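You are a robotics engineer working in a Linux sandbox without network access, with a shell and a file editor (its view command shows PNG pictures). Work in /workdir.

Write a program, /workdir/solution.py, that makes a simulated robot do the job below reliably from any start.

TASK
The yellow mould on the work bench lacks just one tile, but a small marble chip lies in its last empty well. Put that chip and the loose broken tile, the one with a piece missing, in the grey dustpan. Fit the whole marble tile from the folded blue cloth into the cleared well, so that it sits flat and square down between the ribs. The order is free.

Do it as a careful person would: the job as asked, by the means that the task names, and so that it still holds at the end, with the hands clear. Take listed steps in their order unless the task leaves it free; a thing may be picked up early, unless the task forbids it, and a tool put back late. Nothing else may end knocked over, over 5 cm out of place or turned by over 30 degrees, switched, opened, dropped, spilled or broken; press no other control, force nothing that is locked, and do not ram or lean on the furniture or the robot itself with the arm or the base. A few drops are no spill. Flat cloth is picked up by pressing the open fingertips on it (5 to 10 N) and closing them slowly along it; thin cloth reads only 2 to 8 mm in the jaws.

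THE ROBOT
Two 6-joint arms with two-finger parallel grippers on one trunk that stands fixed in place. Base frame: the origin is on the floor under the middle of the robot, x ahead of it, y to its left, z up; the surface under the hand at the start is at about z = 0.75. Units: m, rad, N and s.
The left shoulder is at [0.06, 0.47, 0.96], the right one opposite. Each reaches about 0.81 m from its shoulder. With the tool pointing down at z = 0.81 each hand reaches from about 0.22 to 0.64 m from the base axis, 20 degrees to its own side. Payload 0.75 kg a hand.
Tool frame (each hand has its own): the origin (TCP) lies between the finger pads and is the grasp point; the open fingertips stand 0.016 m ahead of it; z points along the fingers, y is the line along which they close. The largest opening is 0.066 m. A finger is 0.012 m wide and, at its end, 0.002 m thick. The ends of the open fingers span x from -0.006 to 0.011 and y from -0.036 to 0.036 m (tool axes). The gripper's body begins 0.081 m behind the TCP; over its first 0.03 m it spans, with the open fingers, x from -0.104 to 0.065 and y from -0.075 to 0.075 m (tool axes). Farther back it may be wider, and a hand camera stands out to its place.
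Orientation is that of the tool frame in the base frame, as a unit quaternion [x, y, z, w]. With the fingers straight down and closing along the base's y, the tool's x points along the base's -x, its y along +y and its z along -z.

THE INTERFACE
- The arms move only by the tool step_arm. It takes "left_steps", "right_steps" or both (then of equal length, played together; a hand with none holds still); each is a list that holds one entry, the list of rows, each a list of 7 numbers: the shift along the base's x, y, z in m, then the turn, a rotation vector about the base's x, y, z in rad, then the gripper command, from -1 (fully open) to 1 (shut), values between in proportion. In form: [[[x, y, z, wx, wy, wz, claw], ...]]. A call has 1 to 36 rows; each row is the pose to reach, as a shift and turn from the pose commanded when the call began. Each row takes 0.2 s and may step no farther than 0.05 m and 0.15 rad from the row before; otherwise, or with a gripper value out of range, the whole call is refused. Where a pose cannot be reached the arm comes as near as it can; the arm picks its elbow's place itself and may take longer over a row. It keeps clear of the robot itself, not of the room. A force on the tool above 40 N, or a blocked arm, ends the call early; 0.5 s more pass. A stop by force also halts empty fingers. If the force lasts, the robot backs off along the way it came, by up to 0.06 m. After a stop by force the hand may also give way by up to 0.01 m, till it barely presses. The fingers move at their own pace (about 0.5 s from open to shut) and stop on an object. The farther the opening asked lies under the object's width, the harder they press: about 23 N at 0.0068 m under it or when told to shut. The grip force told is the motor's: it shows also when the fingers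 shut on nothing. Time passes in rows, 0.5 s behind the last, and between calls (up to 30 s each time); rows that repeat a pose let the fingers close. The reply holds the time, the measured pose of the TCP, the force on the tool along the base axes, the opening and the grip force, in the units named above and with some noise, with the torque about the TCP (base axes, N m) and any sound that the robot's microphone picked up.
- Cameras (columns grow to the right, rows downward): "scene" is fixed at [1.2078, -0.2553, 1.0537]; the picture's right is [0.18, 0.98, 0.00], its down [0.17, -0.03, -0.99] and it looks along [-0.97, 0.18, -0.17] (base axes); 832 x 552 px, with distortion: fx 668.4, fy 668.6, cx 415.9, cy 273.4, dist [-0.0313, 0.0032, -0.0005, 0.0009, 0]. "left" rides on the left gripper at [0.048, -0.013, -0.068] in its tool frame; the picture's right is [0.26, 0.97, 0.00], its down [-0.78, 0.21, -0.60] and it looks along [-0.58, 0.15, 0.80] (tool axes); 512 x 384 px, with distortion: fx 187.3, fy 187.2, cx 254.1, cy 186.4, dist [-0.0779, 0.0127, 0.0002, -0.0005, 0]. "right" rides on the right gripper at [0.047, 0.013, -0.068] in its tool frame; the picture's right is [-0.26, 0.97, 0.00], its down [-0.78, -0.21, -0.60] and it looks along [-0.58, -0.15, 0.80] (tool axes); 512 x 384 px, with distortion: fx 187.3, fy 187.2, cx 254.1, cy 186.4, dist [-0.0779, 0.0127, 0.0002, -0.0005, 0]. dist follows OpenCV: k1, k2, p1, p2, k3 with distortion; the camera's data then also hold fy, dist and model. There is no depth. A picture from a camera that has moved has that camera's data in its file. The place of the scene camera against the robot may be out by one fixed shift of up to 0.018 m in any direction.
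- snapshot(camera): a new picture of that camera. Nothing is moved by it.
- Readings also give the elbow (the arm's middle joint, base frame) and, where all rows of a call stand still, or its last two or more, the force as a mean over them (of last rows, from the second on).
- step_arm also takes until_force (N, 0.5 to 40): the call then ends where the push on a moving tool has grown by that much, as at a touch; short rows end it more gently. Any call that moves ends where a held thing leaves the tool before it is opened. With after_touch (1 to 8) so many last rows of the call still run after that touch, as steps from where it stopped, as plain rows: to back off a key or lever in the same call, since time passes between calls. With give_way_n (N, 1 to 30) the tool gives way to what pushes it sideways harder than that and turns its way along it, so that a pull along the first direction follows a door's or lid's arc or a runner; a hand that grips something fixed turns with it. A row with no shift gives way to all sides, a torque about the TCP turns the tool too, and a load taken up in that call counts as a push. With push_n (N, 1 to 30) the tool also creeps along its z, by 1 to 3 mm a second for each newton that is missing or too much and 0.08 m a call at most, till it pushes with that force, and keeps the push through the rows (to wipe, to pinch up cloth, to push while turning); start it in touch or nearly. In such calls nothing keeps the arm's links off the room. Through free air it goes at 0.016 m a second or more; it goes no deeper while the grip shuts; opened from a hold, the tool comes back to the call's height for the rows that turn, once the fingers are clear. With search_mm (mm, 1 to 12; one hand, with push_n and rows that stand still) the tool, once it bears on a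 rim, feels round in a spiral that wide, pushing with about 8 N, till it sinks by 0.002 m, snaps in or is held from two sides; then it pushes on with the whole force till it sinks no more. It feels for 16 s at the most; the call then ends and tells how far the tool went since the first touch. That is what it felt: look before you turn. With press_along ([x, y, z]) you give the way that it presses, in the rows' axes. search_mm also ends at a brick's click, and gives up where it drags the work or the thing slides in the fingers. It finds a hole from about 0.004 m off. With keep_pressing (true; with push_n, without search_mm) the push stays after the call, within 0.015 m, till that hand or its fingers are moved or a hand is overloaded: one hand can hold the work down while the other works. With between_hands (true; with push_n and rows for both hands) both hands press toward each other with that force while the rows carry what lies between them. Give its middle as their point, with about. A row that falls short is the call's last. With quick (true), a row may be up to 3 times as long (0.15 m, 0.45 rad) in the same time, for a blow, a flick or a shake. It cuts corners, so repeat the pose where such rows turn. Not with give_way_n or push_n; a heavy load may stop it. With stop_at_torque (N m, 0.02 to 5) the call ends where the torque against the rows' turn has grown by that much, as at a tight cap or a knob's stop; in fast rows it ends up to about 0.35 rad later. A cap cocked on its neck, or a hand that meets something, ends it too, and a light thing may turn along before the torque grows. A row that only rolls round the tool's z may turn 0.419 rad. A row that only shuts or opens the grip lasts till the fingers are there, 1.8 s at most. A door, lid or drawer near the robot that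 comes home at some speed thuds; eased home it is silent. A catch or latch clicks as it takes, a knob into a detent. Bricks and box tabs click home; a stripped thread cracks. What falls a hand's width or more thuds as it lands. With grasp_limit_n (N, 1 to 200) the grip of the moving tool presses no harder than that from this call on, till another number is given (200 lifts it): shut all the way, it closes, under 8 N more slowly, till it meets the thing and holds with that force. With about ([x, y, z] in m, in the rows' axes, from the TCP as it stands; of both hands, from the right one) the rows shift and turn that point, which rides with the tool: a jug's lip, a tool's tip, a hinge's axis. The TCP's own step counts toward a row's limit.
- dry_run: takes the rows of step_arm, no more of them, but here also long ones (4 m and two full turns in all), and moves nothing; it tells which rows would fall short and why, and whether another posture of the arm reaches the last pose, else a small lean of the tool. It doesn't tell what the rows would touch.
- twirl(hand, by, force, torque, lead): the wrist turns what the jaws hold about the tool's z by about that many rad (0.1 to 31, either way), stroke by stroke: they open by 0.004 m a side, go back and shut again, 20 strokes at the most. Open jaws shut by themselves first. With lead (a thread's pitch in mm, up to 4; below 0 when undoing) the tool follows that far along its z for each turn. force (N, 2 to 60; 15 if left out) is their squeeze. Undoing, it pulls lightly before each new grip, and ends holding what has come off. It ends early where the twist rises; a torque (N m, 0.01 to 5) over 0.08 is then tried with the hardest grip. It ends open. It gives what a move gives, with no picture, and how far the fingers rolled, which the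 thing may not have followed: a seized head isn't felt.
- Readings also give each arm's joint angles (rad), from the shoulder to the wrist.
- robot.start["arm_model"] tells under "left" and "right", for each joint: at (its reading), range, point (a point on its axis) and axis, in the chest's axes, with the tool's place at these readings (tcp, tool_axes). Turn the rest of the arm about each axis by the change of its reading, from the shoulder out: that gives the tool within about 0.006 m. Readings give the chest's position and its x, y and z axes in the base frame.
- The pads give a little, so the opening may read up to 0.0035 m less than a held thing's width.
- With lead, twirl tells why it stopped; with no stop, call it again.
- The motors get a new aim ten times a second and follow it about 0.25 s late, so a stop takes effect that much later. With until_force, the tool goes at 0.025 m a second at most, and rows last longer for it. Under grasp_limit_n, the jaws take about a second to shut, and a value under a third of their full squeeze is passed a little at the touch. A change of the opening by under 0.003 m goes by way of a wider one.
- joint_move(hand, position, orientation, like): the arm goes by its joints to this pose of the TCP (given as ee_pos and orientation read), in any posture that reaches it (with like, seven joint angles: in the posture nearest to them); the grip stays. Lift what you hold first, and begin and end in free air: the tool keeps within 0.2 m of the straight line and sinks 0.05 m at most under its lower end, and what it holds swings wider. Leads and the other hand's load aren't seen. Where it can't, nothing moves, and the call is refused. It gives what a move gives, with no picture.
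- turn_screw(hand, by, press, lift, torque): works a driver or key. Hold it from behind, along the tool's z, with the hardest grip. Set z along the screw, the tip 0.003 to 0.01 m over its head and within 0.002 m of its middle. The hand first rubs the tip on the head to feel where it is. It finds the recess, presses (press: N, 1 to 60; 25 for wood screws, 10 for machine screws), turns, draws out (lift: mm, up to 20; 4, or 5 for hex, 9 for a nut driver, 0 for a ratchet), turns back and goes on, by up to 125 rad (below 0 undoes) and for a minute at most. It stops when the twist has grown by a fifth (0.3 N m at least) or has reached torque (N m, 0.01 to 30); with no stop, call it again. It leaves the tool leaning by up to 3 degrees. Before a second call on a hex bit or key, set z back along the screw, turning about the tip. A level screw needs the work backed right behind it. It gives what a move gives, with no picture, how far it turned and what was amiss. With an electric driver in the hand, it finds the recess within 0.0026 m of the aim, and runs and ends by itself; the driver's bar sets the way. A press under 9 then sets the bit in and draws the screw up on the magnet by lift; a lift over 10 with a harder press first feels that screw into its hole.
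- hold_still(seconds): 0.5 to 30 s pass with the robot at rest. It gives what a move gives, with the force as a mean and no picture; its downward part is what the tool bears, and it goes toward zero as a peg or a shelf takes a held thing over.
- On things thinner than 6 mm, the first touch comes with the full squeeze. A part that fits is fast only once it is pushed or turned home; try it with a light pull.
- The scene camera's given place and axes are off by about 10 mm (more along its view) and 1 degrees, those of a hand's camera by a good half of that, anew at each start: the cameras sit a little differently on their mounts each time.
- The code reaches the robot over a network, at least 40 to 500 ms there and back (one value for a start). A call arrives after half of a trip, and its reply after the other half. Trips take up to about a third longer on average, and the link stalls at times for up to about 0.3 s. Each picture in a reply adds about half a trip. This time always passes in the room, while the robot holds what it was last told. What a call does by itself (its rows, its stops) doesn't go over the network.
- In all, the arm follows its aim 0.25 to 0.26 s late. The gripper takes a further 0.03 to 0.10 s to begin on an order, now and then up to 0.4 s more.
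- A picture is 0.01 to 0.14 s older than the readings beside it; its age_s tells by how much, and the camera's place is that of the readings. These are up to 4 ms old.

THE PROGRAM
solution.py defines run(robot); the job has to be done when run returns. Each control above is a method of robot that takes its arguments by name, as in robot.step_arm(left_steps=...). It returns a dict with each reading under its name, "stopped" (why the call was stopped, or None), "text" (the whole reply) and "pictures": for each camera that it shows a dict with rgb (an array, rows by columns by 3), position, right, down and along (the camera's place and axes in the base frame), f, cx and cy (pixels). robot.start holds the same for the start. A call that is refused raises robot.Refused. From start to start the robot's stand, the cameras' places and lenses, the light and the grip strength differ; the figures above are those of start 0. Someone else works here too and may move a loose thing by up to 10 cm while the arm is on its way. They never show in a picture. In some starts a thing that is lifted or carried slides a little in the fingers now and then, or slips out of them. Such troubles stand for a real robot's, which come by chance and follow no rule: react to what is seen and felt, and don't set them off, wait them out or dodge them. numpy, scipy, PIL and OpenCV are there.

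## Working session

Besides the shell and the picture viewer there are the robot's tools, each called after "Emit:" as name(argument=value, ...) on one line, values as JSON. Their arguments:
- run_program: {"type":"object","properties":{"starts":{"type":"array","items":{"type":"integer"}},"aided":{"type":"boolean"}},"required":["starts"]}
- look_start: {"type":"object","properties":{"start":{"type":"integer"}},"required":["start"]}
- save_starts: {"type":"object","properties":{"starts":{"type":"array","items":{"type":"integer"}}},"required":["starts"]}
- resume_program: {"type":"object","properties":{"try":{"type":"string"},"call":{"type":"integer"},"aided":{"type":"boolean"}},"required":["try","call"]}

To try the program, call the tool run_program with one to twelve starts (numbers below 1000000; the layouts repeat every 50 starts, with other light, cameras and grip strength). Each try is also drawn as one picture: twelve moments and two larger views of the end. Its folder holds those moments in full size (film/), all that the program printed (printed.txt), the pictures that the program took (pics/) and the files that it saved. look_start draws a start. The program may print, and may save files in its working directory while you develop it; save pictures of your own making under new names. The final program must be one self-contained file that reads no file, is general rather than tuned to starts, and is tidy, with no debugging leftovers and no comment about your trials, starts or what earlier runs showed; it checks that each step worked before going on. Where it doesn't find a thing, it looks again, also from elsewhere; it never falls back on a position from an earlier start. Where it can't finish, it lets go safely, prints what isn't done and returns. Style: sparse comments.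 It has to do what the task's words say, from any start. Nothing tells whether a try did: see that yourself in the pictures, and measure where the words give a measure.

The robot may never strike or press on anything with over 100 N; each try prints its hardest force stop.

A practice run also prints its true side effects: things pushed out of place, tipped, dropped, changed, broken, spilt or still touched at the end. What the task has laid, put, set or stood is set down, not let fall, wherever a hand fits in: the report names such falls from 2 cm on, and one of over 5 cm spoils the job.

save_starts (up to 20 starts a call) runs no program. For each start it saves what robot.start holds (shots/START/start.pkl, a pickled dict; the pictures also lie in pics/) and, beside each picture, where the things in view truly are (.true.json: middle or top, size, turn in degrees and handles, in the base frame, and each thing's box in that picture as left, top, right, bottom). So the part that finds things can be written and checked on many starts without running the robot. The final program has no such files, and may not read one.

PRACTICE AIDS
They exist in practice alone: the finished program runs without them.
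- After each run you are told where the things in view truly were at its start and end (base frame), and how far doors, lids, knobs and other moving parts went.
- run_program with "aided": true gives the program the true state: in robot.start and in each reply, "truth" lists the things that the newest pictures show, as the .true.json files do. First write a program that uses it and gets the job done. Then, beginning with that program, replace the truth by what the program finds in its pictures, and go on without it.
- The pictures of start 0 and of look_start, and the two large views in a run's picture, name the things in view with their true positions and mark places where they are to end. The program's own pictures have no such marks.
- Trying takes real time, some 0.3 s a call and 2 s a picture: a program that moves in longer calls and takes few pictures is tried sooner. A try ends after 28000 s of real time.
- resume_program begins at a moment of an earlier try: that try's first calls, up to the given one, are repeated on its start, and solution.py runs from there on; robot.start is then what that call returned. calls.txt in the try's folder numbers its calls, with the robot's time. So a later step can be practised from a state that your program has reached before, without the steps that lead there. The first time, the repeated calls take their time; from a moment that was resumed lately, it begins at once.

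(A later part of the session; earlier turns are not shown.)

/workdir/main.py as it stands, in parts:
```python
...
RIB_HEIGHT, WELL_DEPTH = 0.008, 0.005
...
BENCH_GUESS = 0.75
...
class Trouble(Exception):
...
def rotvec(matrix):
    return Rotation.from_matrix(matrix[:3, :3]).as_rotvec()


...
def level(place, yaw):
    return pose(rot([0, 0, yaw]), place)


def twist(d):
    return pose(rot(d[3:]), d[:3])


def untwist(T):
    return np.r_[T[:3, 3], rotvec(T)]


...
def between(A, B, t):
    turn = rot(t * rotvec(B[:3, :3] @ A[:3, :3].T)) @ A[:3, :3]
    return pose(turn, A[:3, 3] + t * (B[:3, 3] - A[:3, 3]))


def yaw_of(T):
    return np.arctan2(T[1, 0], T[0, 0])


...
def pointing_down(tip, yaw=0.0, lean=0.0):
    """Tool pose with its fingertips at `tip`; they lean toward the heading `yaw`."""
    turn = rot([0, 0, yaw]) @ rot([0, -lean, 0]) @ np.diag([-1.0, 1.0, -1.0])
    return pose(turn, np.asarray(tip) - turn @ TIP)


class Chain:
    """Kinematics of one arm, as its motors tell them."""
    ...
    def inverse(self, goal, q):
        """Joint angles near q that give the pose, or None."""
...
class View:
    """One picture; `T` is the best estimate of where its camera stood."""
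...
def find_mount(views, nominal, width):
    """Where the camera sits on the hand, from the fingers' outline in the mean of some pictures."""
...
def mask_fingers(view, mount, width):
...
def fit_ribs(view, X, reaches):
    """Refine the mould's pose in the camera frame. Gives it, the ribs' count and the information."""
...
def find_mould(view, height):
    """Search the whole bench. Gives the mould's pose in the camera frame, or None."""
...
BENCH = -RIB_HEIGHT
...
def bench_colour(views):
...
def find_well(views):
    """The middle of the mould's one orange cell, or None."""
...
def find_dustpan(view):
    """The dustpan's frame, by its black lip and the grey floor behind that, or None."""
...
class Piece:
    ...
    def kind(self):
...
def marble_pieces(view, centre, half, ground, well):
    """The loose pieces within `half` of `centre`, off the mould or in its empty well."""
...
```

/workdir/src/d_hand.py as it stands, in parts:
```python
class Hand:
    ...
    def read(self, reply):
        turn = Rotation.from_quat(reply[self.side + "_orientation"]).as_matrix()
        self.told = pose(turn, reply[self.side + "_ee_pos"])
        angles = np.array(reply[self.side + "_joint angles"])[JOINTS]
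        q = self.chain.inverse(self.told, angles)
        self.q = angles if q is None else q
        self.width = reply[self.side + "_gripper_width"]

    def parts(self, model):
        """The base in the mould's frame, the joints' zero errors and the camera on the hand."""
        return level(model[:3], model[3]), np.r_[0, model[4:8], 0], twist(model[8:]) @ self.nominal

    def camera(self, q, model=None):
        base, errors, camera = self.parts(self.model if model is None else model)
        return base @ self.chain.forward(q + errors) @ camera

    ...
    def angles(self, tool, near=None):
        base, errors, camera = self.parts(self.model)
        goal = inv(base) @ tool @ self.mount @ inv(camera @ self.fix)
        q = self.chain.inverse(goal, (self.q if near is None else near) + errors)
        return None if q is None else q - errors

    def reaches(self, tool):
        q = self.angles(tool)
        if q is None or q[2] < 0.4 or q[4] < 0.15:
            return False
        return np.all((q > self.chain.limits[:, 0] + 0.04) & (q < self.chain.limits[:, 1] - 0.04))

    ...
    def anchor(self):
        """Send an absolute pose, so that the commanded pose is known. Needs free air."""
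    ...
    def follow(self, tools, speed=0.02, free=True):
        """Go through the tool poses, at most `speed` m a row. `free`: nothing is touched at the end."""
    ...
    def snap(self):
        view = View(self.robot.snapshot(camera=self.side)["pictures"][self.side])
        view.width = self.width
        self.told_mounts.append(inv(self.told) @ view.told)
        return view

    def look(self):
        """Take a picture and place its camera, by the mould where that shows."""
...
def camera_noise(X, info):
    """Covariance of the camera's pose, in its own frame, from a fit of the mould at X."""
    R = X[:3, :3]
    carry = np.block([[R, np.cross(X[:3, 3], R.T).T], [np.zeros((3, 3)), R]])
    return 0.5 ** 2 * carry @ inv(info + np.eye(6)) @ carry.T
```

```bash
cd /workdir && cat src/c_mould.py src/d_hand.py src/e_things.py build.py
```

```text
def grid_lines(offsets, along):
    points, directions = [], []
    for offset in offsets:
        for axis in (0, 1):
            p = np.zeros((len(along), 3))
            p[:, axis], p[:, 1 - axis] = offset, along
            points.append(p)
            directions.append(np.tile(np.eye(3)[1 - axis], (len(along), 1)))
    return np.vstack(points), np.vstack(directions)


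CENTRES = (np.arange(CELLS) - (CELLS - 1) / 2) * PITCH
INNER = CENTRES[-1] + WELL / 2
RIBS = grid_lines(CENTRES[1:] - PITCH / 2, (CENTRES[:, None] + np.linspace(-0.02, 0.02, 9)).ravel())
RIMS = grid_lines([-INNER - RIM / 2, INNER + RIM / 2], np.linspace(-INNER, INNER, 30))


def fit_ribs(view, X, reaches):
    """Refine the mould's pose in the camera frame. Gives it, the ribs' count and the information."""
    warm = view.rgb[..., 0] - 0.6 * view.rgb[..., 2]
    points, directions = RIBS
    prior = X, np.array([0.05] * 3 + [0.2] * 3)
    rows = np.arange(len(points))
    for reach in reaches:
        u, normals = view.lines(X, points, directions)
        beside = view.pixel(apply(X, points + 0.001 * np.cross(directions, [0, 0, 1])))
        size = np.abs(((beside - u) * normals).sum(1))
        offsets = np.arange(-reach - 5, reach + 5.01, 0.5)
        profile = gaussian_filter1d(profiles(warm, u, normals, offsets), 1.4)
        gap = np.clip(np.round(3 + 2.6 * size), 4, 10).astype(int)[:, None]
        middle = np.arange(10, len(offsets) - 10)[None]
        before, after = profile[rows[:, None], middle - gap], profile[rows[:, None], middle + gap]
        ridge = profile[:, 10:-10] - (before + after) / 2
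        offset, height = peaks(ridge, offsets[10:-10])
        height -= np.abs(before - after)[rows, ridge.argmax(1)] / 2
        found = u + offset[:, None] * normals
        good = view.sees(found + 3 * normals) & view.sees(found - 3 * normals) & (height > 8) & (size > 0.15)
        weights = good * np.minimum(height / 25, 1)
        X, residual, info = view.align(X, points, found, normals, weights, max(0.6, reach / 2.5), prior)
    count = np.sum(good & (np.abs(residual) < 0.7))
    return X, count if count > 0.7 * good.sum() else 0, info


def rim_contrast(view, X):
    """How much more orange the rim's supposed place is than what lies beside it."""
    points, directions = RIMS
    across = 0.016 * np.cross(directions, [0, 0, 1])
    spots = [view.pixel(apply(X, points + k * across)) for k in (0, -1, 1)]
    on, a, b = (sample(view.rgb[..., 0] - view.rgb[..., 2], u) for u in spots)
    seen = view.sees(spots[0])
    return np.clip(on - np.maximum(a, b), -40, 40)[seen].sum() / max(seen.sum(), 15)


def find_mould(view, height):
    """Search the whole bench. Gives the mould's pose in the camera frame, or None."""
    step = 0.004
    plan = Plan(view, shift(0.55, 0, height), (0.5, 0.75), step)
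    orange = np.clip(plan.rgb[..., 0] - plan.rgb[..., 2], -20, 110) * plan.seen
    orange = cv2.GaussianBlur(orange, (0, 0), 2)
    x, y = np.mgrid[-56:57, -56:57] * step
    guesses = []
    for yaw in np.radians(np.arange(-44, 45, 4)):
        c, s = np.cos(yaw), np.sin(yaw)
        out = np.maximum(np.abs(c * x + s * y), np.abs(c * y - s * x)) - INNER
        rim, near = (out > 0) & (out < RIM), (out > -0.035) & (out < 0)
        far = (out > RIM) & (out < 0.03)
        shape = rim / rim.sum() - 0.75 * near / near.sum() - 0.25 * far / far.sum()
        score = cv2.filter2D(orange, -1, shape.astype(np.float32), borderType=cv2.BORDER_CONSTANT)
        guesses.append((score.max(), level(plan.points.reshape(-1, 3)[score.argmax()], yaw)))
    guesses.sort(key=lambda g: -g[0])
    rng = np.random.default_rng(0)
    for attempt in range(24):
        X = inv(view.T) @ guesses[attempt % 3][1] @ twist(rng.normal(0, [0.006] * 3 + [0.04] * 3) * (attempt > 0))
        X, count, _ = fit_ribs(view, X, (10, 8, 6, 4, 3, 2))
        if count < 80:
            continue
        steps = [X @ shift(i * PITCH, j * PITCH) for i in (-1, 0, 1) for j in (-1, 0, 1)]
        X, count, _ = fit_ribs(view, max(steps, key=lambda Y: rim_contrast(view, Y)), (3, 2))
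        if count >= 80 and rim_contrast(view, X) > 12:
            return X
    return None


class Hand:
    """One arm, steered in the mould's frame by where its tool truly is."""

    def __init__(self, robot, side):
        self.robot, self.side = robot, side
        self.chain = Chain(robot.start, side)
        self.q = self.chain.zero
        self.read(robot.start)
        self.told_mounts = [inv(self.told) @ View(robot.start["pictures"][side]).told]
        self.nominal = self.mount = self.told_mounts[0]
        self.model = np.zeros(14)
        self.fix = np.eye(4)
        self.sightings = []
        self.white = None
        self.claw = -1.0
        self.way = np.ones(6)
        self.trim = {1: np.zeros(6), -1: np.zeros(6)}
        self.aim = None

    def read(self, reply):
        turn = Rotation.from_quat(reply[self.side + "_orientation"]).as_matrix()
        self.told = pose(turn, reply[self.side + "_ee_pos"])
        angles = np.array(reply[self.side + "_joint angles"])[JOINTS]
        q = self.chain.inverse(self.told, angles)
        self.q = angles if q is None else q
        self.width = reply[self.side + "_gripper_width"]

    def parts(self, model):
        """The base in the mould's frame, the joints' zero errors and the camera on the hand."""
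        return level(model[:3], model[3]), np.r_[0, model[4:8], 0], twist(model[8:]) @ self.nominal

    def camera(self, q, model=None):
        base, errors, camera = self.parts(self.model if model is None else model)
        return base @ self.chain.forward(q + errors) @ camera

    @property
    def tool(self):
        return self.camera(self.q) @ self.fix @ inv(self.mount)

    @property
    def shoulder(self):
        return apply(self.parts(self.model)[0], self.chain.points[1])

    def angles(self, tool, near=None):
        base, errors, camera = self.parts(self.model)
        goal = inv(base) @ tool @ self.mount @ inv(camera @ self.fix)
        q = self.chain.inverse(goal, (self.q if near is None else near) + errors)
        return None if q is None else q - errors

    def reaches(self, tool):
        q = self.angles(tool)
        if q is None or q[2] < 0.4 or q[4] < 0.15:
            return False
        return np.all((q > self.chain.limits[:, 0] + 0.04) & (q < self.chain.limits[:, 1] - 0.04))

    def lead(self, q, way):
        """How far each joint's aim has to lie ahead of it, against weight and friction."""
        tool, axes, points = self.chain.links(q)
        radial = np.cross(axes[1], [0, 0, 1])
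        reach, overhang = (points[4] - points[1]) @ radial, (tool[:3, 3] - points[4]) @ radial
        sag = np.array([0, 0.057 * reach + 0.03 * overhang - 0.003, 0.007, 0, 0, 0])
        friction = np.array([0.0025, 0.007 + 0.029 * reach, 0.0065, 0.003, 0.003, 0.003])
        return way * friction - sag + np.where(way > 0, self.trim[1], self.trim[-1])

    def anchor(self):
        """Send an absolute pose, so that the commanded pose is known. Needs free air."""
        self.way = np.ones(6)
        self.aim = self.q + self.lead(self.q, 0 * self.way)
        T = self.chain.forward(self.aim)
        self.read(self.robot.joint_move(hand=self.side, position=T[:3, 3].tolist(),
                                        orientation=Rotation.from_matrix(T[:3, :3]).as_quat().tolist(),
                                        like=np.insert(self.aim, 2, 0.0).tolist()))

    def send(self, aims, claws=None, **options):
        claws = [self.claw] * len(aims) if claws is None else claws
        for first in range(0, len(aims), 36):
            origin = self.chain.forward(self.aim)
            rows = []
            for aim, self.claw in zip(aims[first:first + 36], claws[first:]):
                T = self.chain.forward(aim)
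                row = np.r_[T[:3, 3] - origin[:3, 3], rotvec(T[:3, :3] @ origin[:3, :3].T), self.claw]
                rows.append(row.tolist())
            reply = self.robot.step_arm(**{self.side + "_steps": [rows]}, **options)
            self.read(reply)
            self.aim = aim
            if reply["stopped"]:
                self.back_off()
                raise Trouble(f"the {self.side} arm stopped: {reply['stopped']}")

    def back_off(self):
        rows = [[0, 0, z, 0, 0, 0, self.claw] for z in (0.015, 0.03, 0.045)]
        self.read(self.robot.step_arm(**{self.side + "_steps": [rows]}))
        self.anchor()

    def follow(self, tools, speed=0.02, free=True):
        """Go through the tool poses, at most `speed` m a row. `free`: nothing is touched at the end."""
        path, last = [self.q], self.tool
        for tool in tools:
            span = max(norm(tool[:3, 3] - last[:3, 3]), 0.2 * norm(rotvec(inv(last) @ tool)))
            count = max(1, int(np.ceil(span / speed)))
            for k in range(1, count + 1):
                path.append(self.angles(between(last, tool, k / count), path[-1]))
                if path[-1] is None:
                    raise Trouble(f"the {self.side} arm can't reach")
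            last = tool
        aims, way, turned = [self.aim], self.way, self.q
        driven = np.zeros(6, bool)
        for before, q in zip(path, path[1:]):
            moves = (np.abs(q - turned) > 0.0007) | (driven & ((q - turned) * way > 0))
            new = np.where(moves, np.sign(q - turned), way)
            driven, turned = driven | moves, np.where(moves, q, turned)
            stops = [before, q] if len(aims) == 1 or new[1] != way[1] else [q]
            way = new
            for stop in stops:
                aim, start = np.where(driven, stop + self.lead(stop, way), aims[-1]), aims[-1]
                jump = untwist(inv(self.chain.forward(start)) @ self.chain.forward(aim))
                count = int(max(norm(jump[:3]) / 0.04, norm(jump[3:]) / 0.13)) + 1
                aims += [start + (aim - start) * k / count for k in range(1, count + 1)]
        self.way = way
        self.send(aims[1:] + aims[-1:])
        miss = path[-1] - self.q
        if norm(self.tool[:3, 3] - last[:3, 3]) > 0.02:
            self.back_off()
            raise Trouble(f"the {self.side} arm fell short")
        if free:
            for sign in (1, -1):
                self.trim[sign] = np.clip(self.trim[sign] + 0.5 * miss * driven * (way == sign), -0.015, 0.015)

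    def settle(self, tool, tolerance, speed=0.01, tries=6):
        """Go to the pose and correct till the fingertips are within `tolerance` (m) of it."""
        corners = TIP + [[0, 0, 0], [0.02, 0.024, 0], [-0.02, -0.024, 0]]
        for _ in range(tries):
            self.follow([tool], speed)
            if np.abs(apply(self.tool, corners) - apply(tool, corners)).max() < tolerance:
                return True
        return False

    def grip(self, width, **options):
        self.send([self.aim] * 3, [float(np.clip(1 - 2 * width / OPEN, -1, 1))] * 3, **options)

    def snap(self):
        view = View(self.robot.snapshot(camera=self.side)["pictures"][self.side])
        view.width = self.width
        self.told_mounts.append(inv(self.told) @ view.told)
        return view

    def look(self):
        """Take a picture and place its camera, by the mould where that shows."""
        view = self.snap()
        mask_fingers(view, self.mount, self.width)
        q = self.chain.inverse(view.told @ inv(self.nominal), self.q)
        self.q = self.q if q is None else q
        predicted = self.camera(self.q)
        X, count, info = fit_ribs(view, inv(predicted), (5, 3, 2))
        self.fix = np.eye(4)
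        view.on_mould = count >= 40 and norm(inv(X)[:3, 3] - predicted[:3, 3]) < 0.015
        if view.on_mould:
            noise = camera_noise(X, info)
            doubt = np.diag([0.001] * 3 + [0.004] * 3) ** 2
            self.fix = twist(doubt @ np.linalg.solve(doubt + noise, untwist(inv(X @ predicted))))
            self.sightings.append((view.told, X, noise))
        view.T, view.white = predicted @ self.fix, self.white
        return view

    def calibrate(self):
        """Fit the arm's errors to all sightings of the mould."""
        mounts = np.array(self.told_mounts)
        self.nominal = pose(Rotation.from_matrix(mounts[:, :3, :3]).mean().as_matrix(), mounts[:, :3, 3].mean(0))
        floor = np.diag([0.0004] * 3 + [0.001] * 3) ** 2
        data = [(self.chain.inverse(told @ inv(self.nominal), self.q), X, inv(np.linalg.cholesky(noise + floor)))
                for told, X, noise in self.sightings]
        expected = np.r_[np.zeros(8), untwist(self.mount @ inv(self.nominal))]
        spread = np.array([np.inf] * 4 + [0.015, 0.02, 0.04, 0.03] + [0.002] * 3 + [0.012, 0.012, 0.04])

        def residuals(model):
            seen = [weight @ untwist(X @ self.camera(q, model)) for q, X, weight in data if q is not None]
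            return np.concatenate(seen + [(model - expected) / spread])

        self.model = least_squares(residuals, self.model, x_scale=0.01, loss="soft_l1", f_scale=3.0).x
        self.fix = np.eye(4)


def camera_noise(X, info):
    """Covariance of the camera's pose, in its own frame, from a fit of the mould at X."""
    R = X[:3, :3]
    carry = np.block([[R, np.cross(X[:3, 3], R.T).T], [np.zeros((3, 3)), R]])
    return 0.5 ** 2 * carry @ inv(info + np.eye(6)) @ carry.T


BENCH = -RIB_HEIGHT
TILE_TOP = THICK - WELL_DEPTH
# The dustpan's frame: origin in the middle of its floor, x toward its lip.
PAN_BACK, PAN_FRONT, PAN_LIP, PAN_SIDE = -0.08, 0.089, 0.131, 0.121
PAN_FLOOR, PAN_WALL, PAN_HANDLE = BENCH + 0.004, BENCH + 0.056, BENCH + 0.066


def tints(plan, white):
    """Brightness, redness and blueness against the bench's colour."""
    c = np.log(plan.rgb + 8) - white
    return c[..., 1], c[..., 0] - c[..., 1], c[..., 2] - c[..., 1]


def bench_colour(views):
    colours = []
    for view in views:
        plan = Plan(view, shift(z=BENCH), 0.26, 0.004)
        around = plan.seen & (plan.x > -0.2) & (np.maximum(np.abs(plan.x), np.abs(plan.y)) > 0.172)
        colours.append(np.log(plan.rgb[around] + 8))
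    colours = np.vstack(colours)
    red = colours[:, 0] - colours[:, 1]
    return np.median(colours[red > np.percentile(red, 60)], 0)


def find_well(views):
    """The middle of the mould's one orange cell, or None."""
    scores = {}
    for view in views:
        plan = Plan(view, np.eye(4), INNER, 0.002)
        orange = tints(plan, view.white)[2] < -0.18
        for x in CENTRES:
            for y in CENTRES:
                cell = (np.abs(plan.x - x) < 0.02) & (np.abs(plan.y - y) < 0.02)
                if plan.seen[cell].mean() > 0.8:
                    scores.setdefault((x, y), []).append(orange[cell].mean())
    best = max(scores, key=lambda cell: np.median(scores[cell]), default=None)
    return np.r_[best, 0] if best and np.median(scores[best]) > 0.4 else None


def find_dustpan(view):
    """The dustpan's frame, by its black lip and the grey floor behind that, or None."""
    step = 0.004
    plan = Plan(view, level([view.T[0, 3] + 0.05, view.T[1, 3], PAN_FLOOR], 0), (0.32, 0.4), step)
    light, red, blue = tints(plan, view.white)
    neutral = (red > -0.165) & (red < -0.072) & (blue < 0.2) & (blue > 0.03)
    usable = plan.seen & (np.abs(plan.points[..., :2]).max(-1) > INNER + RIM)
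    dark, grey = usable & neutral & (light < -0.42), usable & neutral & (light >= -0.42)
    lip_votes = np.where(dark, 1.0, -1.0 * plan.seen).astype(np.float32)
    floor_votes = np.where(grey, 1.0, -1.0 * plan.seen).astype(np.float32)
    x, y = np.mgrid[-42:43, -42:43] * step
    depth = PAN_LIP - PAN_FRONT

    def vote(yaw):
        u, v = np.cos(yaw) * x + np.sin(yaw) * y, np.abs(np.cos(yaw) * y - np.sin(yaw) * x)
        lip = (np.abs(u) < depth / 2) & (v < PAN_SIDE)
        rim = (np.abs(u) < depth / 2 + 0.012) & (v < PAN_SIDE + 0.012) & ~lip
        floor = (u < -depth / 2) & (u > -0.11) & (v < PAN_SIDE - 0.01)
        on_lip, around, behind = (cv2.filter2D(votes, -1, (area / area.sum()).astype(np.float32),
                                               borderType=cv2.BORDER_CONSTANT)
                                  for votes, area in ((lip_votes, lip), (dark.astype(np.float32), rim),
                                                      (floor_votes, floor)))
        score = np.where((on_lip > 0.3) & (behind > 0.1), on_lip - 0.7 * around + 0.5 * behind, 0)
        return score.max(), yaw, plan.points.reshape(-1, 3)[score.argmax()]

    score, yaw, _ = max((vote(a) for a in np.radians(np.arange(-180, 180, 8))), key=lambda v: v[0])
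    if score <= 0:
        return None
    _, yaw, lip = max((vote(yaw + a) for a in np.radians(np.arange(-5, 6))), key=lambda v: v[0])
    return level(lip, yaw) @ shift(-PAN_FRONT - depth / 2)


class Piece:
    """A flat bit of marble: its top's outline, and the height that it lies on."""

    def __init__(self, outline, ground):
        self.outline, self.ground = outline, ground
        points = (outline[:, :2] * 1000).astype(np.float32)
        moments = cv2.moments(points)
        self.area = moments["m00"]
        self.middle = np.array([moments["m10"] / self.area / 1000, moments["m01"] / self.area / 1000, ground])
        box = cv2.boxPoints(cv2.minAreaRect(points)) / 1000
        sides = box[1] - box[0], box[2] - box[1]
        self.short, self.long = sorted(norm(side) for side in sides)
        self.box = level([*box.mean(0), ground + THICK], np.arctan2(sides[0][1], sides[0][0]))

    @property
    def kind(self):
        fill = self.area / (1e6 * self.short * self.long)
        if 35 < self.area < 300 and self.long < 0.026 and self.short > 0.004 and fill > 0.5:
            return "chip"
        if 0.04 < self.short and self.long < 0.062 and fill > 0.84:
            return "tile"
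        if 1150 < self.area < 2100 and self.long < 0.075 and 0.5 < fill <= 0.84:
            return "broken tile"
        return None


def marble_pieces(view, centre, half, ground, well):
    """The loose pieces within `half` of `centre`, off the mould or in its empty well."""
    step = 0.0005 if np.max(half) < 0.1 else 0.001
    plan = Plan(view, level([centre[0], centre[1], ground + THICK], 0), half, step)
    plan.rgb = cv2.GaussianBlur(plan.rgb, (0, 0), 0.0006 / step)
    light, red, blue = tints(plan, view.white)
    eye = view.T[:3, 3]
    on_ribs = (eye + (plan.points - eye) * eye[2] / (eye[2] - ground - THICK))[..., :2]
    in_well = np.abs(on_ribs - well[:2]).max(-1) < WELL / 2
    on_mould = np.abs(on_ribs).max(-1) < INNER + RIM / 2
    marble = np.where(in_well, red < -0.02, (red < -0.175) & ~on_mould) & (blue < 0.27) & (light > -1.3)
    round_brush = lambda size: cv2.getStructuringElement(cv2.MORPH_ELLIPSE, (int(size / step) | 1,) * 2)
    marble = cv2.morphologyEx((marble & plan.seen).astype(np.uint8), cv2.MORPH_OPEN, round_brush(0.003))
    marble = cv2.morphologyEx(marble, cv2.MORPH_CLOSE, round_brush(0.005))
    hidden = cv2.dilate(np.pad(~plan.seen[1:-1, 1:-1], 1, constant_values=True).astype(np.uint8), np.ones((3, 3)))
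    pieces = []
    for contour in cv2.findContours(marble, cv2.RETR_EXTERNAL, cv2.CHAIN_APPROX_NONE)[0]:
        columns, rows = contour[:, 0].T
        if cv2.contourArea(contour) * step ** 2 > 30e-6 and hidden[rows, columns].mean() < 0.05:
            pieces.append(Piece(plan.place(rows, columns), ground))
    return pieces
import glob,sys
src=''.join(open(f).read() for f in sorted(glob.glob('/workdir/src/*.py')))
open('/workdir/main.py','w').write(src)
if len(sys.argv)>1:
    extra='' if sys.argv[1]=='final' else ''.join('\n\n'+open(f).read() for f in sys.argv[1:])
    open('/workdir/solution.py','w').write(src+extra)
```

```bash
cd /workdir && cat exp_head.py exp3.py t10.py t12.py montage.py; ls runs runs/005* shots/0 shots/0/pics; cat shots/0/pics/000_scene.true.json
```

```text
import pickle
LOG=[]
class Arm:
    def __init__(s,robot,side):
        s.r=robot; s.side=side; s.claw=-1; s.ch=Chain(robot.start,side)
        s.o=robot.start; s.qc=s.ch.at.copy(); s.C=s.ch.fk(s.qc)[0]
    def send(s,goal,claw=None,step=0.03,hold=1,tag='',**kw):
        if claw is not None: s.claw=claw
        d=goal[:3,3]-s.C[:3,3]; w=rotvec(goal[:3,:3]@s.C[:3,:3].T)
        n=max(1,int(np.ceil(max(np.linalg.norm(d)/step,np.linalg.norm(w)/0.12))))
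        rows=[[*(d*k/n),*(w*k/n),s.claw] for k in range(1,n+1)]
        rows+=[rows[-1]]*hold
        s.o=s.r.step_arm(**{s.side+'_steps':[[[float(x) for x in r] for r in rows]]},**kw)
        s.C=goal; s.qc=s.ch.ik(goal,s.qc)
        if s.o['stopped']: print('STOP',s.o['text'])
        LOG.append(dict(tag=tag,side=s.side,qc=s.qc.copy(),o={k:v for k,v in s.o.items() if k!='truth'}))
    def joints(s,q,**kw): s.send(s.ch.fk(q)[0],**kw)
    def snap(s):
        o=s.r.snapshot(camera=s.side); LOG[-1]['pic']=dict(o['pictures'][s.side]); LOG[-1]['truth']=o.get('truth')
DOWN=np.diag([-1.,1,-1])
def down(yaw=0,lean=0,roll=0): return rot([0,0,np.radians(yaw)])@rot([0,-np.radians(lean),0])@rot([np.radians(roll),0,0])@DOWN
def truth(o):
    T={}
    for t in o['truth']:
        p=np.array(t.get('centre',t.get('top')))
        if t['name']=='marble tile' and p[2]<0.765: continue
        T[t['name']]=p
    return T
def save(robot,T): pickle.dump(dict(start={k:v for k,v in robot.start.items()},T=T,log=LOG),open('log.pkl','wb'))
def run(robot):
    T=truth(robot.start); rng=np.random.default_rng(1)
    for side,sg in (('right',-1),('left',1)):
        A=Arm(robot,side)
        G=pose(down(),[0.36,0.25*sg,0.98])
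        o=robot.joint_move(hand=side,position=G[:3,3].tolist(),orientation=Rot.from_matrix(G[:3,:3]).as_quat().tolist())
        print(o['text'][:200],o[side+'_ee_pos'],o[side+'_orientation'],o[side+'_force'])
        A.C=G; A.qc=A.ch.ik(G,A.qc)
        for k in range(24):
            az=-sg*rng.uniform(0,1.0); r=rng.uniform(.28,.56)
            p=[.06+r*np.cos(az),.47*sg+r*np.sin(az),rng.uniform(.88,.95)]
            A.send(pose(down(np.degrees(az)+rng.uniform(-50,50),rng.uniform(0,25)*(k%2)),p),tag='far',step=.04)
            for m in (1,-1):
                s=rng.choice([-1,1],6) if m==1 else s
                A.joints(A.qc+m*s*[.02,.07,.04,.03,.03,.03],tag='near',step=.015)
        A.send(pose(down(),[0.3,0.4*sg,0.98]))
    print(robot.dry_run(left_steps=[[[0.3,-0.5,-0.2,0,0,0,-1]]]))
    save(robot,T)
import pickle,time,json
from main import *
from montage import montage
F=pickle.load(open('tmp/startfits.pkl','rb'))
def get(s,side):
    st=pickle.load(open(f'shots/{s}/start.pkl','rb')); v=View(st['pictures'][side]); X,m=F[s,side]; v.T=inv(X); mask_fingers(v,m,.066); return v
def show(p,grid,k=1):
    im=cv2.resize(p.rgb.astype(np.uint8)[:,:,::-1],None,fx=k,fy=k)
    for ax,n in enumerate(p.count):
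        c=p.frame[ax,3]
        for g in np.arange(np.ceil((c-n*p.step)/grid),(c+n*p.step)/grid):
            i=int(round(((g*grid-c)/p.step+n)*k))
            if ax==0: cv2.line(im,(0,i),(8,i),(255,0,0),1); cv2.putText(im,'%d'%round(g*grid*1000),(10,i+4),0,.35,(255,0,0))
            else: cv2.line(im,(i,0),(i,8),(255,0,0),1); cv2.putText(im,'%d'%round(g*grid*1000),(i-10,20),0,.35,(255,0,0))
    return im
if __name__=='__main__':
    ims=[show(Plan(get(1,'left'),shift(-.06,.28,-.006),(.2,.2),.0008),.05)]
    ims+=[show(Plan(get(19,'left'),shift(-.06,.28,-.006),(.2,.2),.0008),.05)]
    ims+=[show(Plan(get(1,'left'),shift(-.06,.28,.045),(.2,.2),.0008),.05)]
    D=pickle.load(open('tmp/fit0.pkl','rb'))
    e=[e for e in D['log'] if e['side']=='left' and 'pic' in e]
    v=View(e[1]['pic']); v.T=inv(D['M'])@e[1]['true']
    ims+=[show(Plan(v,shift(-.16,.18,-.002),(.05,.05),.0002),.01)]
    v=View(e[5]['pic']); v.T=inv(D['M'])@e[5]['true']
    ims+=[show(Plan(v,shift(-.1275,-.0255,0),(.04,.04),.00016),.01)]
    e=[e for e in D['log'] if e['side']=='right' and 'pic' in e and e['tag']=='pose'][-1]
    v=View(e['pic']); v.T=inv(D['M'])@e['true']
    ims+=[show(Plan(v,shift(-.1275,-.0255,0),(.04,.04),.00016),.01)]
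    montage(ims,3,'tmp/z.png')
from t10 import *
np.set_printoptions(precision=0,suppress=True,linewidth=220,sign=' ',floatmode='fixed')
for s,side in F:
    v=get(s,side); t0=time.time(); v.white=bench_colour([v])
    p=Plan(v,shift(-.185,0,-.008),(.018,.13),.001); ref=np.median(np.log(p.rgb[p.seen]+8),0) if p.seen.any() else v.white
    d=v.white-ref
    w=find_well([v]); pan=find_dustpan(v) if side=='left' else None
    P=marble_pieces(v,[0,0],(.25,.6),BENCH,np.array([-.1275,-.0255,0]))
    print(s,side[0],np.array([d[1],d[0]-d[1],d[2]-d[1]])*100,w is not None and w[:2]*1000,None if pan is None else (pan[:2,3]*1000,round(np.degrees(yaw_of(pan)))),[(p.kind[:3],*(p.middle[:2]*1000).round().astype(int).tolist(),int(p.area)) for p in P if p.kind],round(time.time()-t0,1))
import sys,cv2,numpy as np
def montage(ims,cols,out,scale=1.0):
    ims=[cv2.resize(i,None,fx=scale,fy=scale,interpolation=cv2.INTER_AREA if scale<1 else cv2.INTER_CUBIC) if scale!=1 else i for i in ims]
    h=max(i.shape[0] for i in ims); w=max(i.shape[1] for i in ims)
    rows=(len(ims)+cols-1)//cols
    M=np.zeros((rows*h,cols*w,3),np.uint8)
    for k,i in enumerate(ims):
        if i.ndim==2: i=cv2.cvtColor(i,cv2.COLOR_GRAY2BGR)
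        r,c=divmod(k,cols); M[r*h:r*h+i.shape[0],c*w:c*w+i.shape[1]]=i
    cv2.imwrite(out,M)
runs:
002_start1
003_start0
004_start0
004_start1
004_start2
004_start3
005_start0
005_start1

runs/005_start0:
calls.txt
film
film.png
log.pkl
pics
printed.txt
solution.py

runs/005_start1:
calls.txt
film
film.png
log.pkl
pics
printed.txt
solution.py

shots/0:
pics
start.pkl

shots/0/pics:
000_left.json
000_left.png
000_left.true.json
000_right.json
000_right.png
000_right.true.json
000_scene.json
000_scene.png
000_scene.true.json
{"time_s": 0.0, "things": [{"name": "broken tile", "centre": [0.395, 0.125, 0.753], "size": [0.048, 0.048, 0.006], "yaw": -90.0, "tilt": 0, "foot_top_z": [0.75, 0.756], "box": [558, 355, 585, 367]}, {"name": "dustpan", "top": [0.52, 0.23, 0.755], "size": [0.143, 0.202], "yaw": 0.0}, {"name": "marble chip", "centre": [0.427, -0.082, 0.755], "size": [0.016, 0.01, 0.005], "yaw": -90.0, "tilt": 0, "foot_top_z": [0.753, 0.758], "box": [428, 377, 440, 383]}, {"name": "marble tile", "centre": [0.45, -0.46, 0.773], "size": [0.048, 0.048, 0.006], "yaw": -90.0, "tilt": 0, "foot_top_z": [0.77, 0.776], "box": [69, 381, 127, 404]}, {"name": "first row third well", "top": [0.427, -0.082, 0.753], "size": [0.049, 0.049], "yaw": 90.0}, {"name": "marble tile", "centre": [0.427, -0.184, 0.756], "size": [0.048, 0.048, 0.006], "yaw": -90.0, "tilt": 0, "foot_top_z": [0.753, 0.759], "box": [329, 374, 373, 392]}, {"name": "marble tile", "centre": [0.478, -0.184, 0.756], "size": [0.048, 0.048, 0.006], "yaw": -90.0, "tilt": 0, "foot_top_z": [0.753, 0.759], "box": [331, 389, 378, 409]}, {"name": "marble tile", "centre": [0.427, -0.133, 0.756], "size": [0.048, 0.048, 0.006], "yaw": -90.0, "tilt": 0, "foot_top_z": [0.753, 0.759], "box": [371, 372, 416, 389]}, {"name": "marble tile",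 "centre": [0.478, -0.133, 0.756], "size": [0.048, 0.048, 0.006], "yaw": 180.0, "tilt": 0, "foot_top_z": [0.753, 0.759], "box": [375, 386, 424, 406]}, {"name": "marble tile", "centre": [0.53, -0.184, 0.756], "size": [0.048, 0.048, 0.006], "yaw": 180.0, "tilt": 0, "foot_top_z": [0.753, 0.759], "box": [334, 406, 384, 428]}, {"name": "marble tile", "centre": [0.529, -0.133, 0.756], "size": [0.048, 0.048, 0.006], "yaw": -90.0, "tilt": 0, "foot_top_z": [0.753, 0.759], "box": [381, 402, 433, 424]}, {"name": "marble tile", "centre": [0.478, -0.082, 0.756], "size": [0.048, 0.048, 0.006], "yaw": -90.0, "tilt": 0, "foot_top_z": [0.753, 0.759], "box": [418, 383, 469, 402]}, {"name": "marble tile", "centre": [0.58, -0.184, 0.756], "size": [0.048, 0.048, 0.006], "yaw": 180.0, "tilt": 0, "foot_top_z": [0.753, 0.759], "box": [337, 424, 392, 450]}, {"name": "marble tile", "centre": [0.427, -0.031, 0.756], "size": [0.048, 0.048, 0.006], "yaw": -90.0, "tilt": 0, "foot_top_z": [0.753, 0.759], "box": [451, 367, 499, 383]}, {"name": "marble tile", "centre": [0.529, -0.082, 0.756], "size": [0.048, 0.048, 0.006], "yaw": -90.0, "tilt": 0, "foot_top_z": [0.753, 0.759], "box": [428, 399, 482, 421]}, {"name": "marble tile", "centre": [0.581, -0.133, 0.756], "size": [0.048, 0.048, 0.006], "yaw": 90.0, "tilt": 0, "foot_top_z": [0.753, 0.759], "box": [388, 421, 444, 446]}]}
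```

View /workdir/start0/pics/000_scene.png

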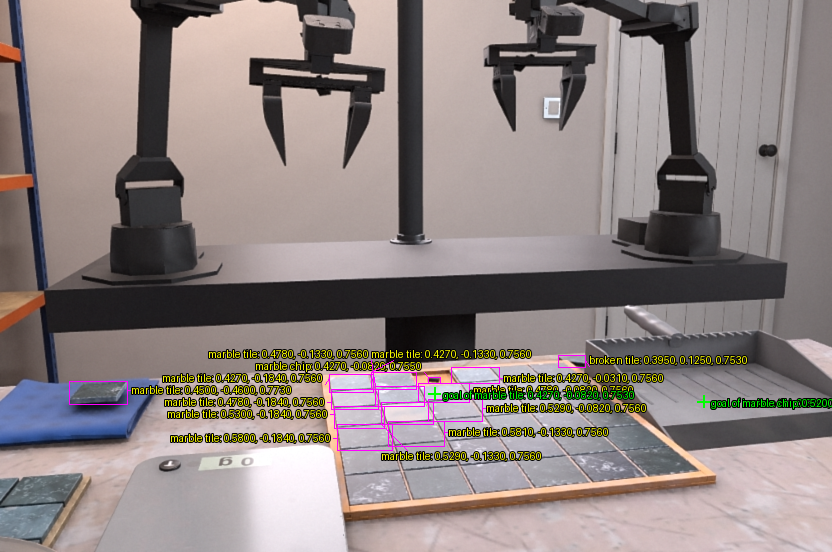

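View /workdir/start0/pics/000_left.png

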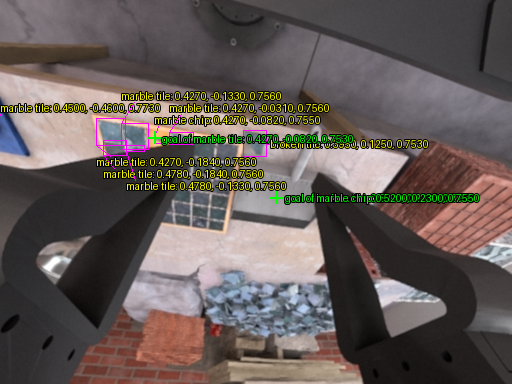

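View /workdir/start0/pics/000_right.png

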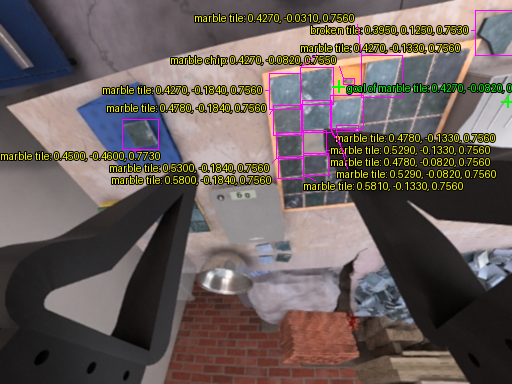

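```bash
cd /workdir && python3 - <<'E'
p='src/d_hand.py'; s=open(p).read()
s=s.replace('''        self.chain = Chain(robot.start, side)
        self.q = self.chain.zero
        self.read(robot.start)
''','''        self.sign = 1 if side == "left" else -1
        self.chain = Chain(robot.start, side)
        self.read(robot.start)
''')
s=s.replace('''        self.trim = {1: np.zeros(6), -1: np.zeros(6)}
        self.aim = None
''','''        self.trim = {1: np.zeros(6), -1: np.zeros(6)}
        self.anchor()
''')
s=s.replace('''            for k in range(1, count + 1):
                path.append(self.angles(between(last, tool, k / count), path[-1]))
                if path[-1] is None:
                    raise Trouble(f"the {self.side} arm can't reach")
            last = tool
''','''            for k in range(1, count + 1):
                q = self.angles(between(last, tool, k / count), path[-1])
                if q is not None:
                    path.append(q)
            if q is None:
                raise Trouble(f"the {self.side} arm can't reach")
            last = tool
''')
s=s.replace('''    def look(self):
        """Take a picture and place its camera, by the mould where that shows."""
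''','''    def look(self, rough=False):
        """Take a picture and place its camera, by the mould where that shows."""
''')
s=s.replace('''inv(predicted), (5, 3, 2))''','''inv(predicted), (12, 9, 6, 4, 3, 2) if rough else (5, 3, 2))''')
s=s.replace('''predicted[:3, 3]) < 0.015
''','''predicted[:3, 3]) < (0.03 if rough else 0.015)
''')
s=s.replace('''    def calibrate(self):''','''    def vantage(self, point, distance, turn=0.0):
        """A pose whose fingers point at `point` from that distance, as upright as the arm allows."""
        x, y, _ = point - self.shoulder
        for lean in np.radians(np.arange(0, 46, 5)):
            tool = pointing_down(point, np.arctan2(y, x), lean) @ twist([0, 0, -distance, 0, 0, -turn])
            if self.reaches(tool):
                return tool
        raise Trouble(f"the {self.side} arm can't get there to look")

    def park(self):
        base = self.parts(self.model)[0]
        self.follow([base @ pointing_down([0.33, 0.36 * self.sign, BENCH_GUESS + 0.24])], 0.035)

    def orient(self):
        """Find the mould, and learn from several views of it how the arm truly stands."""
        for x, y, yaw in ((0.34, 0.16, -0.3), (0.42, 0.25, -0.7), (0.28, 0.3, 0.0), (0.45, 0.1, 0.2)):
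            base = self.parts(self.model)[0]
            self.follow([base @ pointing_down([x, y * self.sign, BENCH_GUESS + 0.24], yaw * self.sign)], 0.035)
            view = self.snap()
            mount = find_mount([view], self.nominal, self.width)
            self.mount = self.mount if mount is None else mount
            mask_fingers(view, self.mount, self.width)
            X = find_mould(view, BENCH_GUESS + RIB_HEIGHT)
            if X is not None:
                break
        else:
            raise Trouble("the mould is not to be seen")
        self.sightings = [(view.told, X, camera_noise(X, fit_ribs(view, X, (2,))[2]))]
        base = inv(level((view.told @ X)[:3, 3], yaw_of(view.told @ X)))
        self.model[:4] = *base[:3, 3], yaw_of(base)
        self.calibrate()
        view.T, views = inv(X), [view]
        for x, y, distance, turn in SURVEY:
            self.follow([self.vantage([x, y * self.sign, 0], distance, turn * self.sign)], 0.035)
            views.append(self.look(rough=True))
            self.calibrate()
        mount = find_mount(views, self.nominal, self.width)
        if mount is None or len(self.sightings) < 4:
            raise Trouble(f"the {self.side} camera can't be calibrated")
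        self.mount, self.white = mount, bench_colour(views)
        for view in views:
            view.white = self.white
        return views

    def calibrate(self):''')
s=s.replace('''

class Hand:''','''

# Views for the calibration: the point looked at (y toward the arm's side), the distance and a turn of the hand.
SURVEY = [(-0.08, 0.12, 0.2, 0.5), (-0.08, 0.27, 0.19, -0.4), (-0.15, 0.2, 0.13, -0.3),
          (-0.11, 0.11, 0.11, 0.8), (-0.11, 0.02, 0.11, -0.3)]


class Hand:''',1)
open(p,'w').write(s)
E
mkdir -p dev && cat > dev/head.py <<'E'
import pickle, time
np.set_printoptions(precision=1, suppress=True, linewidth=200)
LOG = []
def mm(T): return np.r_[T[:3, 3] * 1000, np.degrees(rotvec(T))]
def dump(): pickle.dump(LOG, open('log.pkl', 'wb'))
_look = Hand.look
def _logged(self, *a, **k):
    before = self.camera(self.q)
    v = _look(self, *a, **k)
    w = View.__new__(View); w.__dict__.update(v.__dict__); w.rgb = v.rgb.astype(np.uint8); w.clear = v.clear.astype(np.uint8)
    LOG.append(dict(w.__dict__, side=self.side, mount=self.mount, tool=self.tool, q=self.q, tag=getattr(self, 'tag', '')))
    return v
Hand.look = _logged
E
cat > dev/e1.py <<'E'
def run(robot):
    hands = [Hand(robot, s) for s in ('left', 'right')]
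    hands[1].park()
    try:
      for h in hands:
        views = h.orient()
        print(h.side, 'model', h.model[:3] * 1000, np.degrees(h.model[3:8]), mm(h.mount @ inv(h.nominal)), len(h.sightings))
        print(' res', [np.round(norm(untwist(X @ h.camera(h.chain.inverse(t @ inv(h.nominal), h.q)))[:3]) * 1000, 1) for t, X, n in h.sightings])
        well = find_well(views); print(' well', well * 1000)
        for v in views:
            pan = find_dustpan(v) if h.sign > 0 else None
            P = marble_pieces(v, [0, 0], (.25, .6), BENCH, well)
            print('  ', None if pan is None else mm(pan)[[0, 1, 5]], [(p.kind[:3], *(p.middle[:2] * 1000).round().astype(int).tolist(), int(p.area)) for p in P if p.kind])
        for d in (0.05, 0.02, 0.008):
            goal = h.vantage(well, d)
            for k in range(3):
                h.follow([goal], 0.01); e0 = untwist(inv(goal) @ h.tool)
                v = h.look(); e = untwist(inv(goal) @ h.tool)
                print('  d', d, 'read', e0[:3] * 1000, np.degrees(e0[3:]), 'seen', e[:3] * 1000, np.degrees(e[3:]), v.on_mould)
            h.calibrate()
        h.follow([h.vantage(well, 0.1)]); h.park()
    finally:
        dump()
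E
python3 build.py dev/head.py dev/e1.py && python3 -c "import solution"
```

```text
(no output)
```

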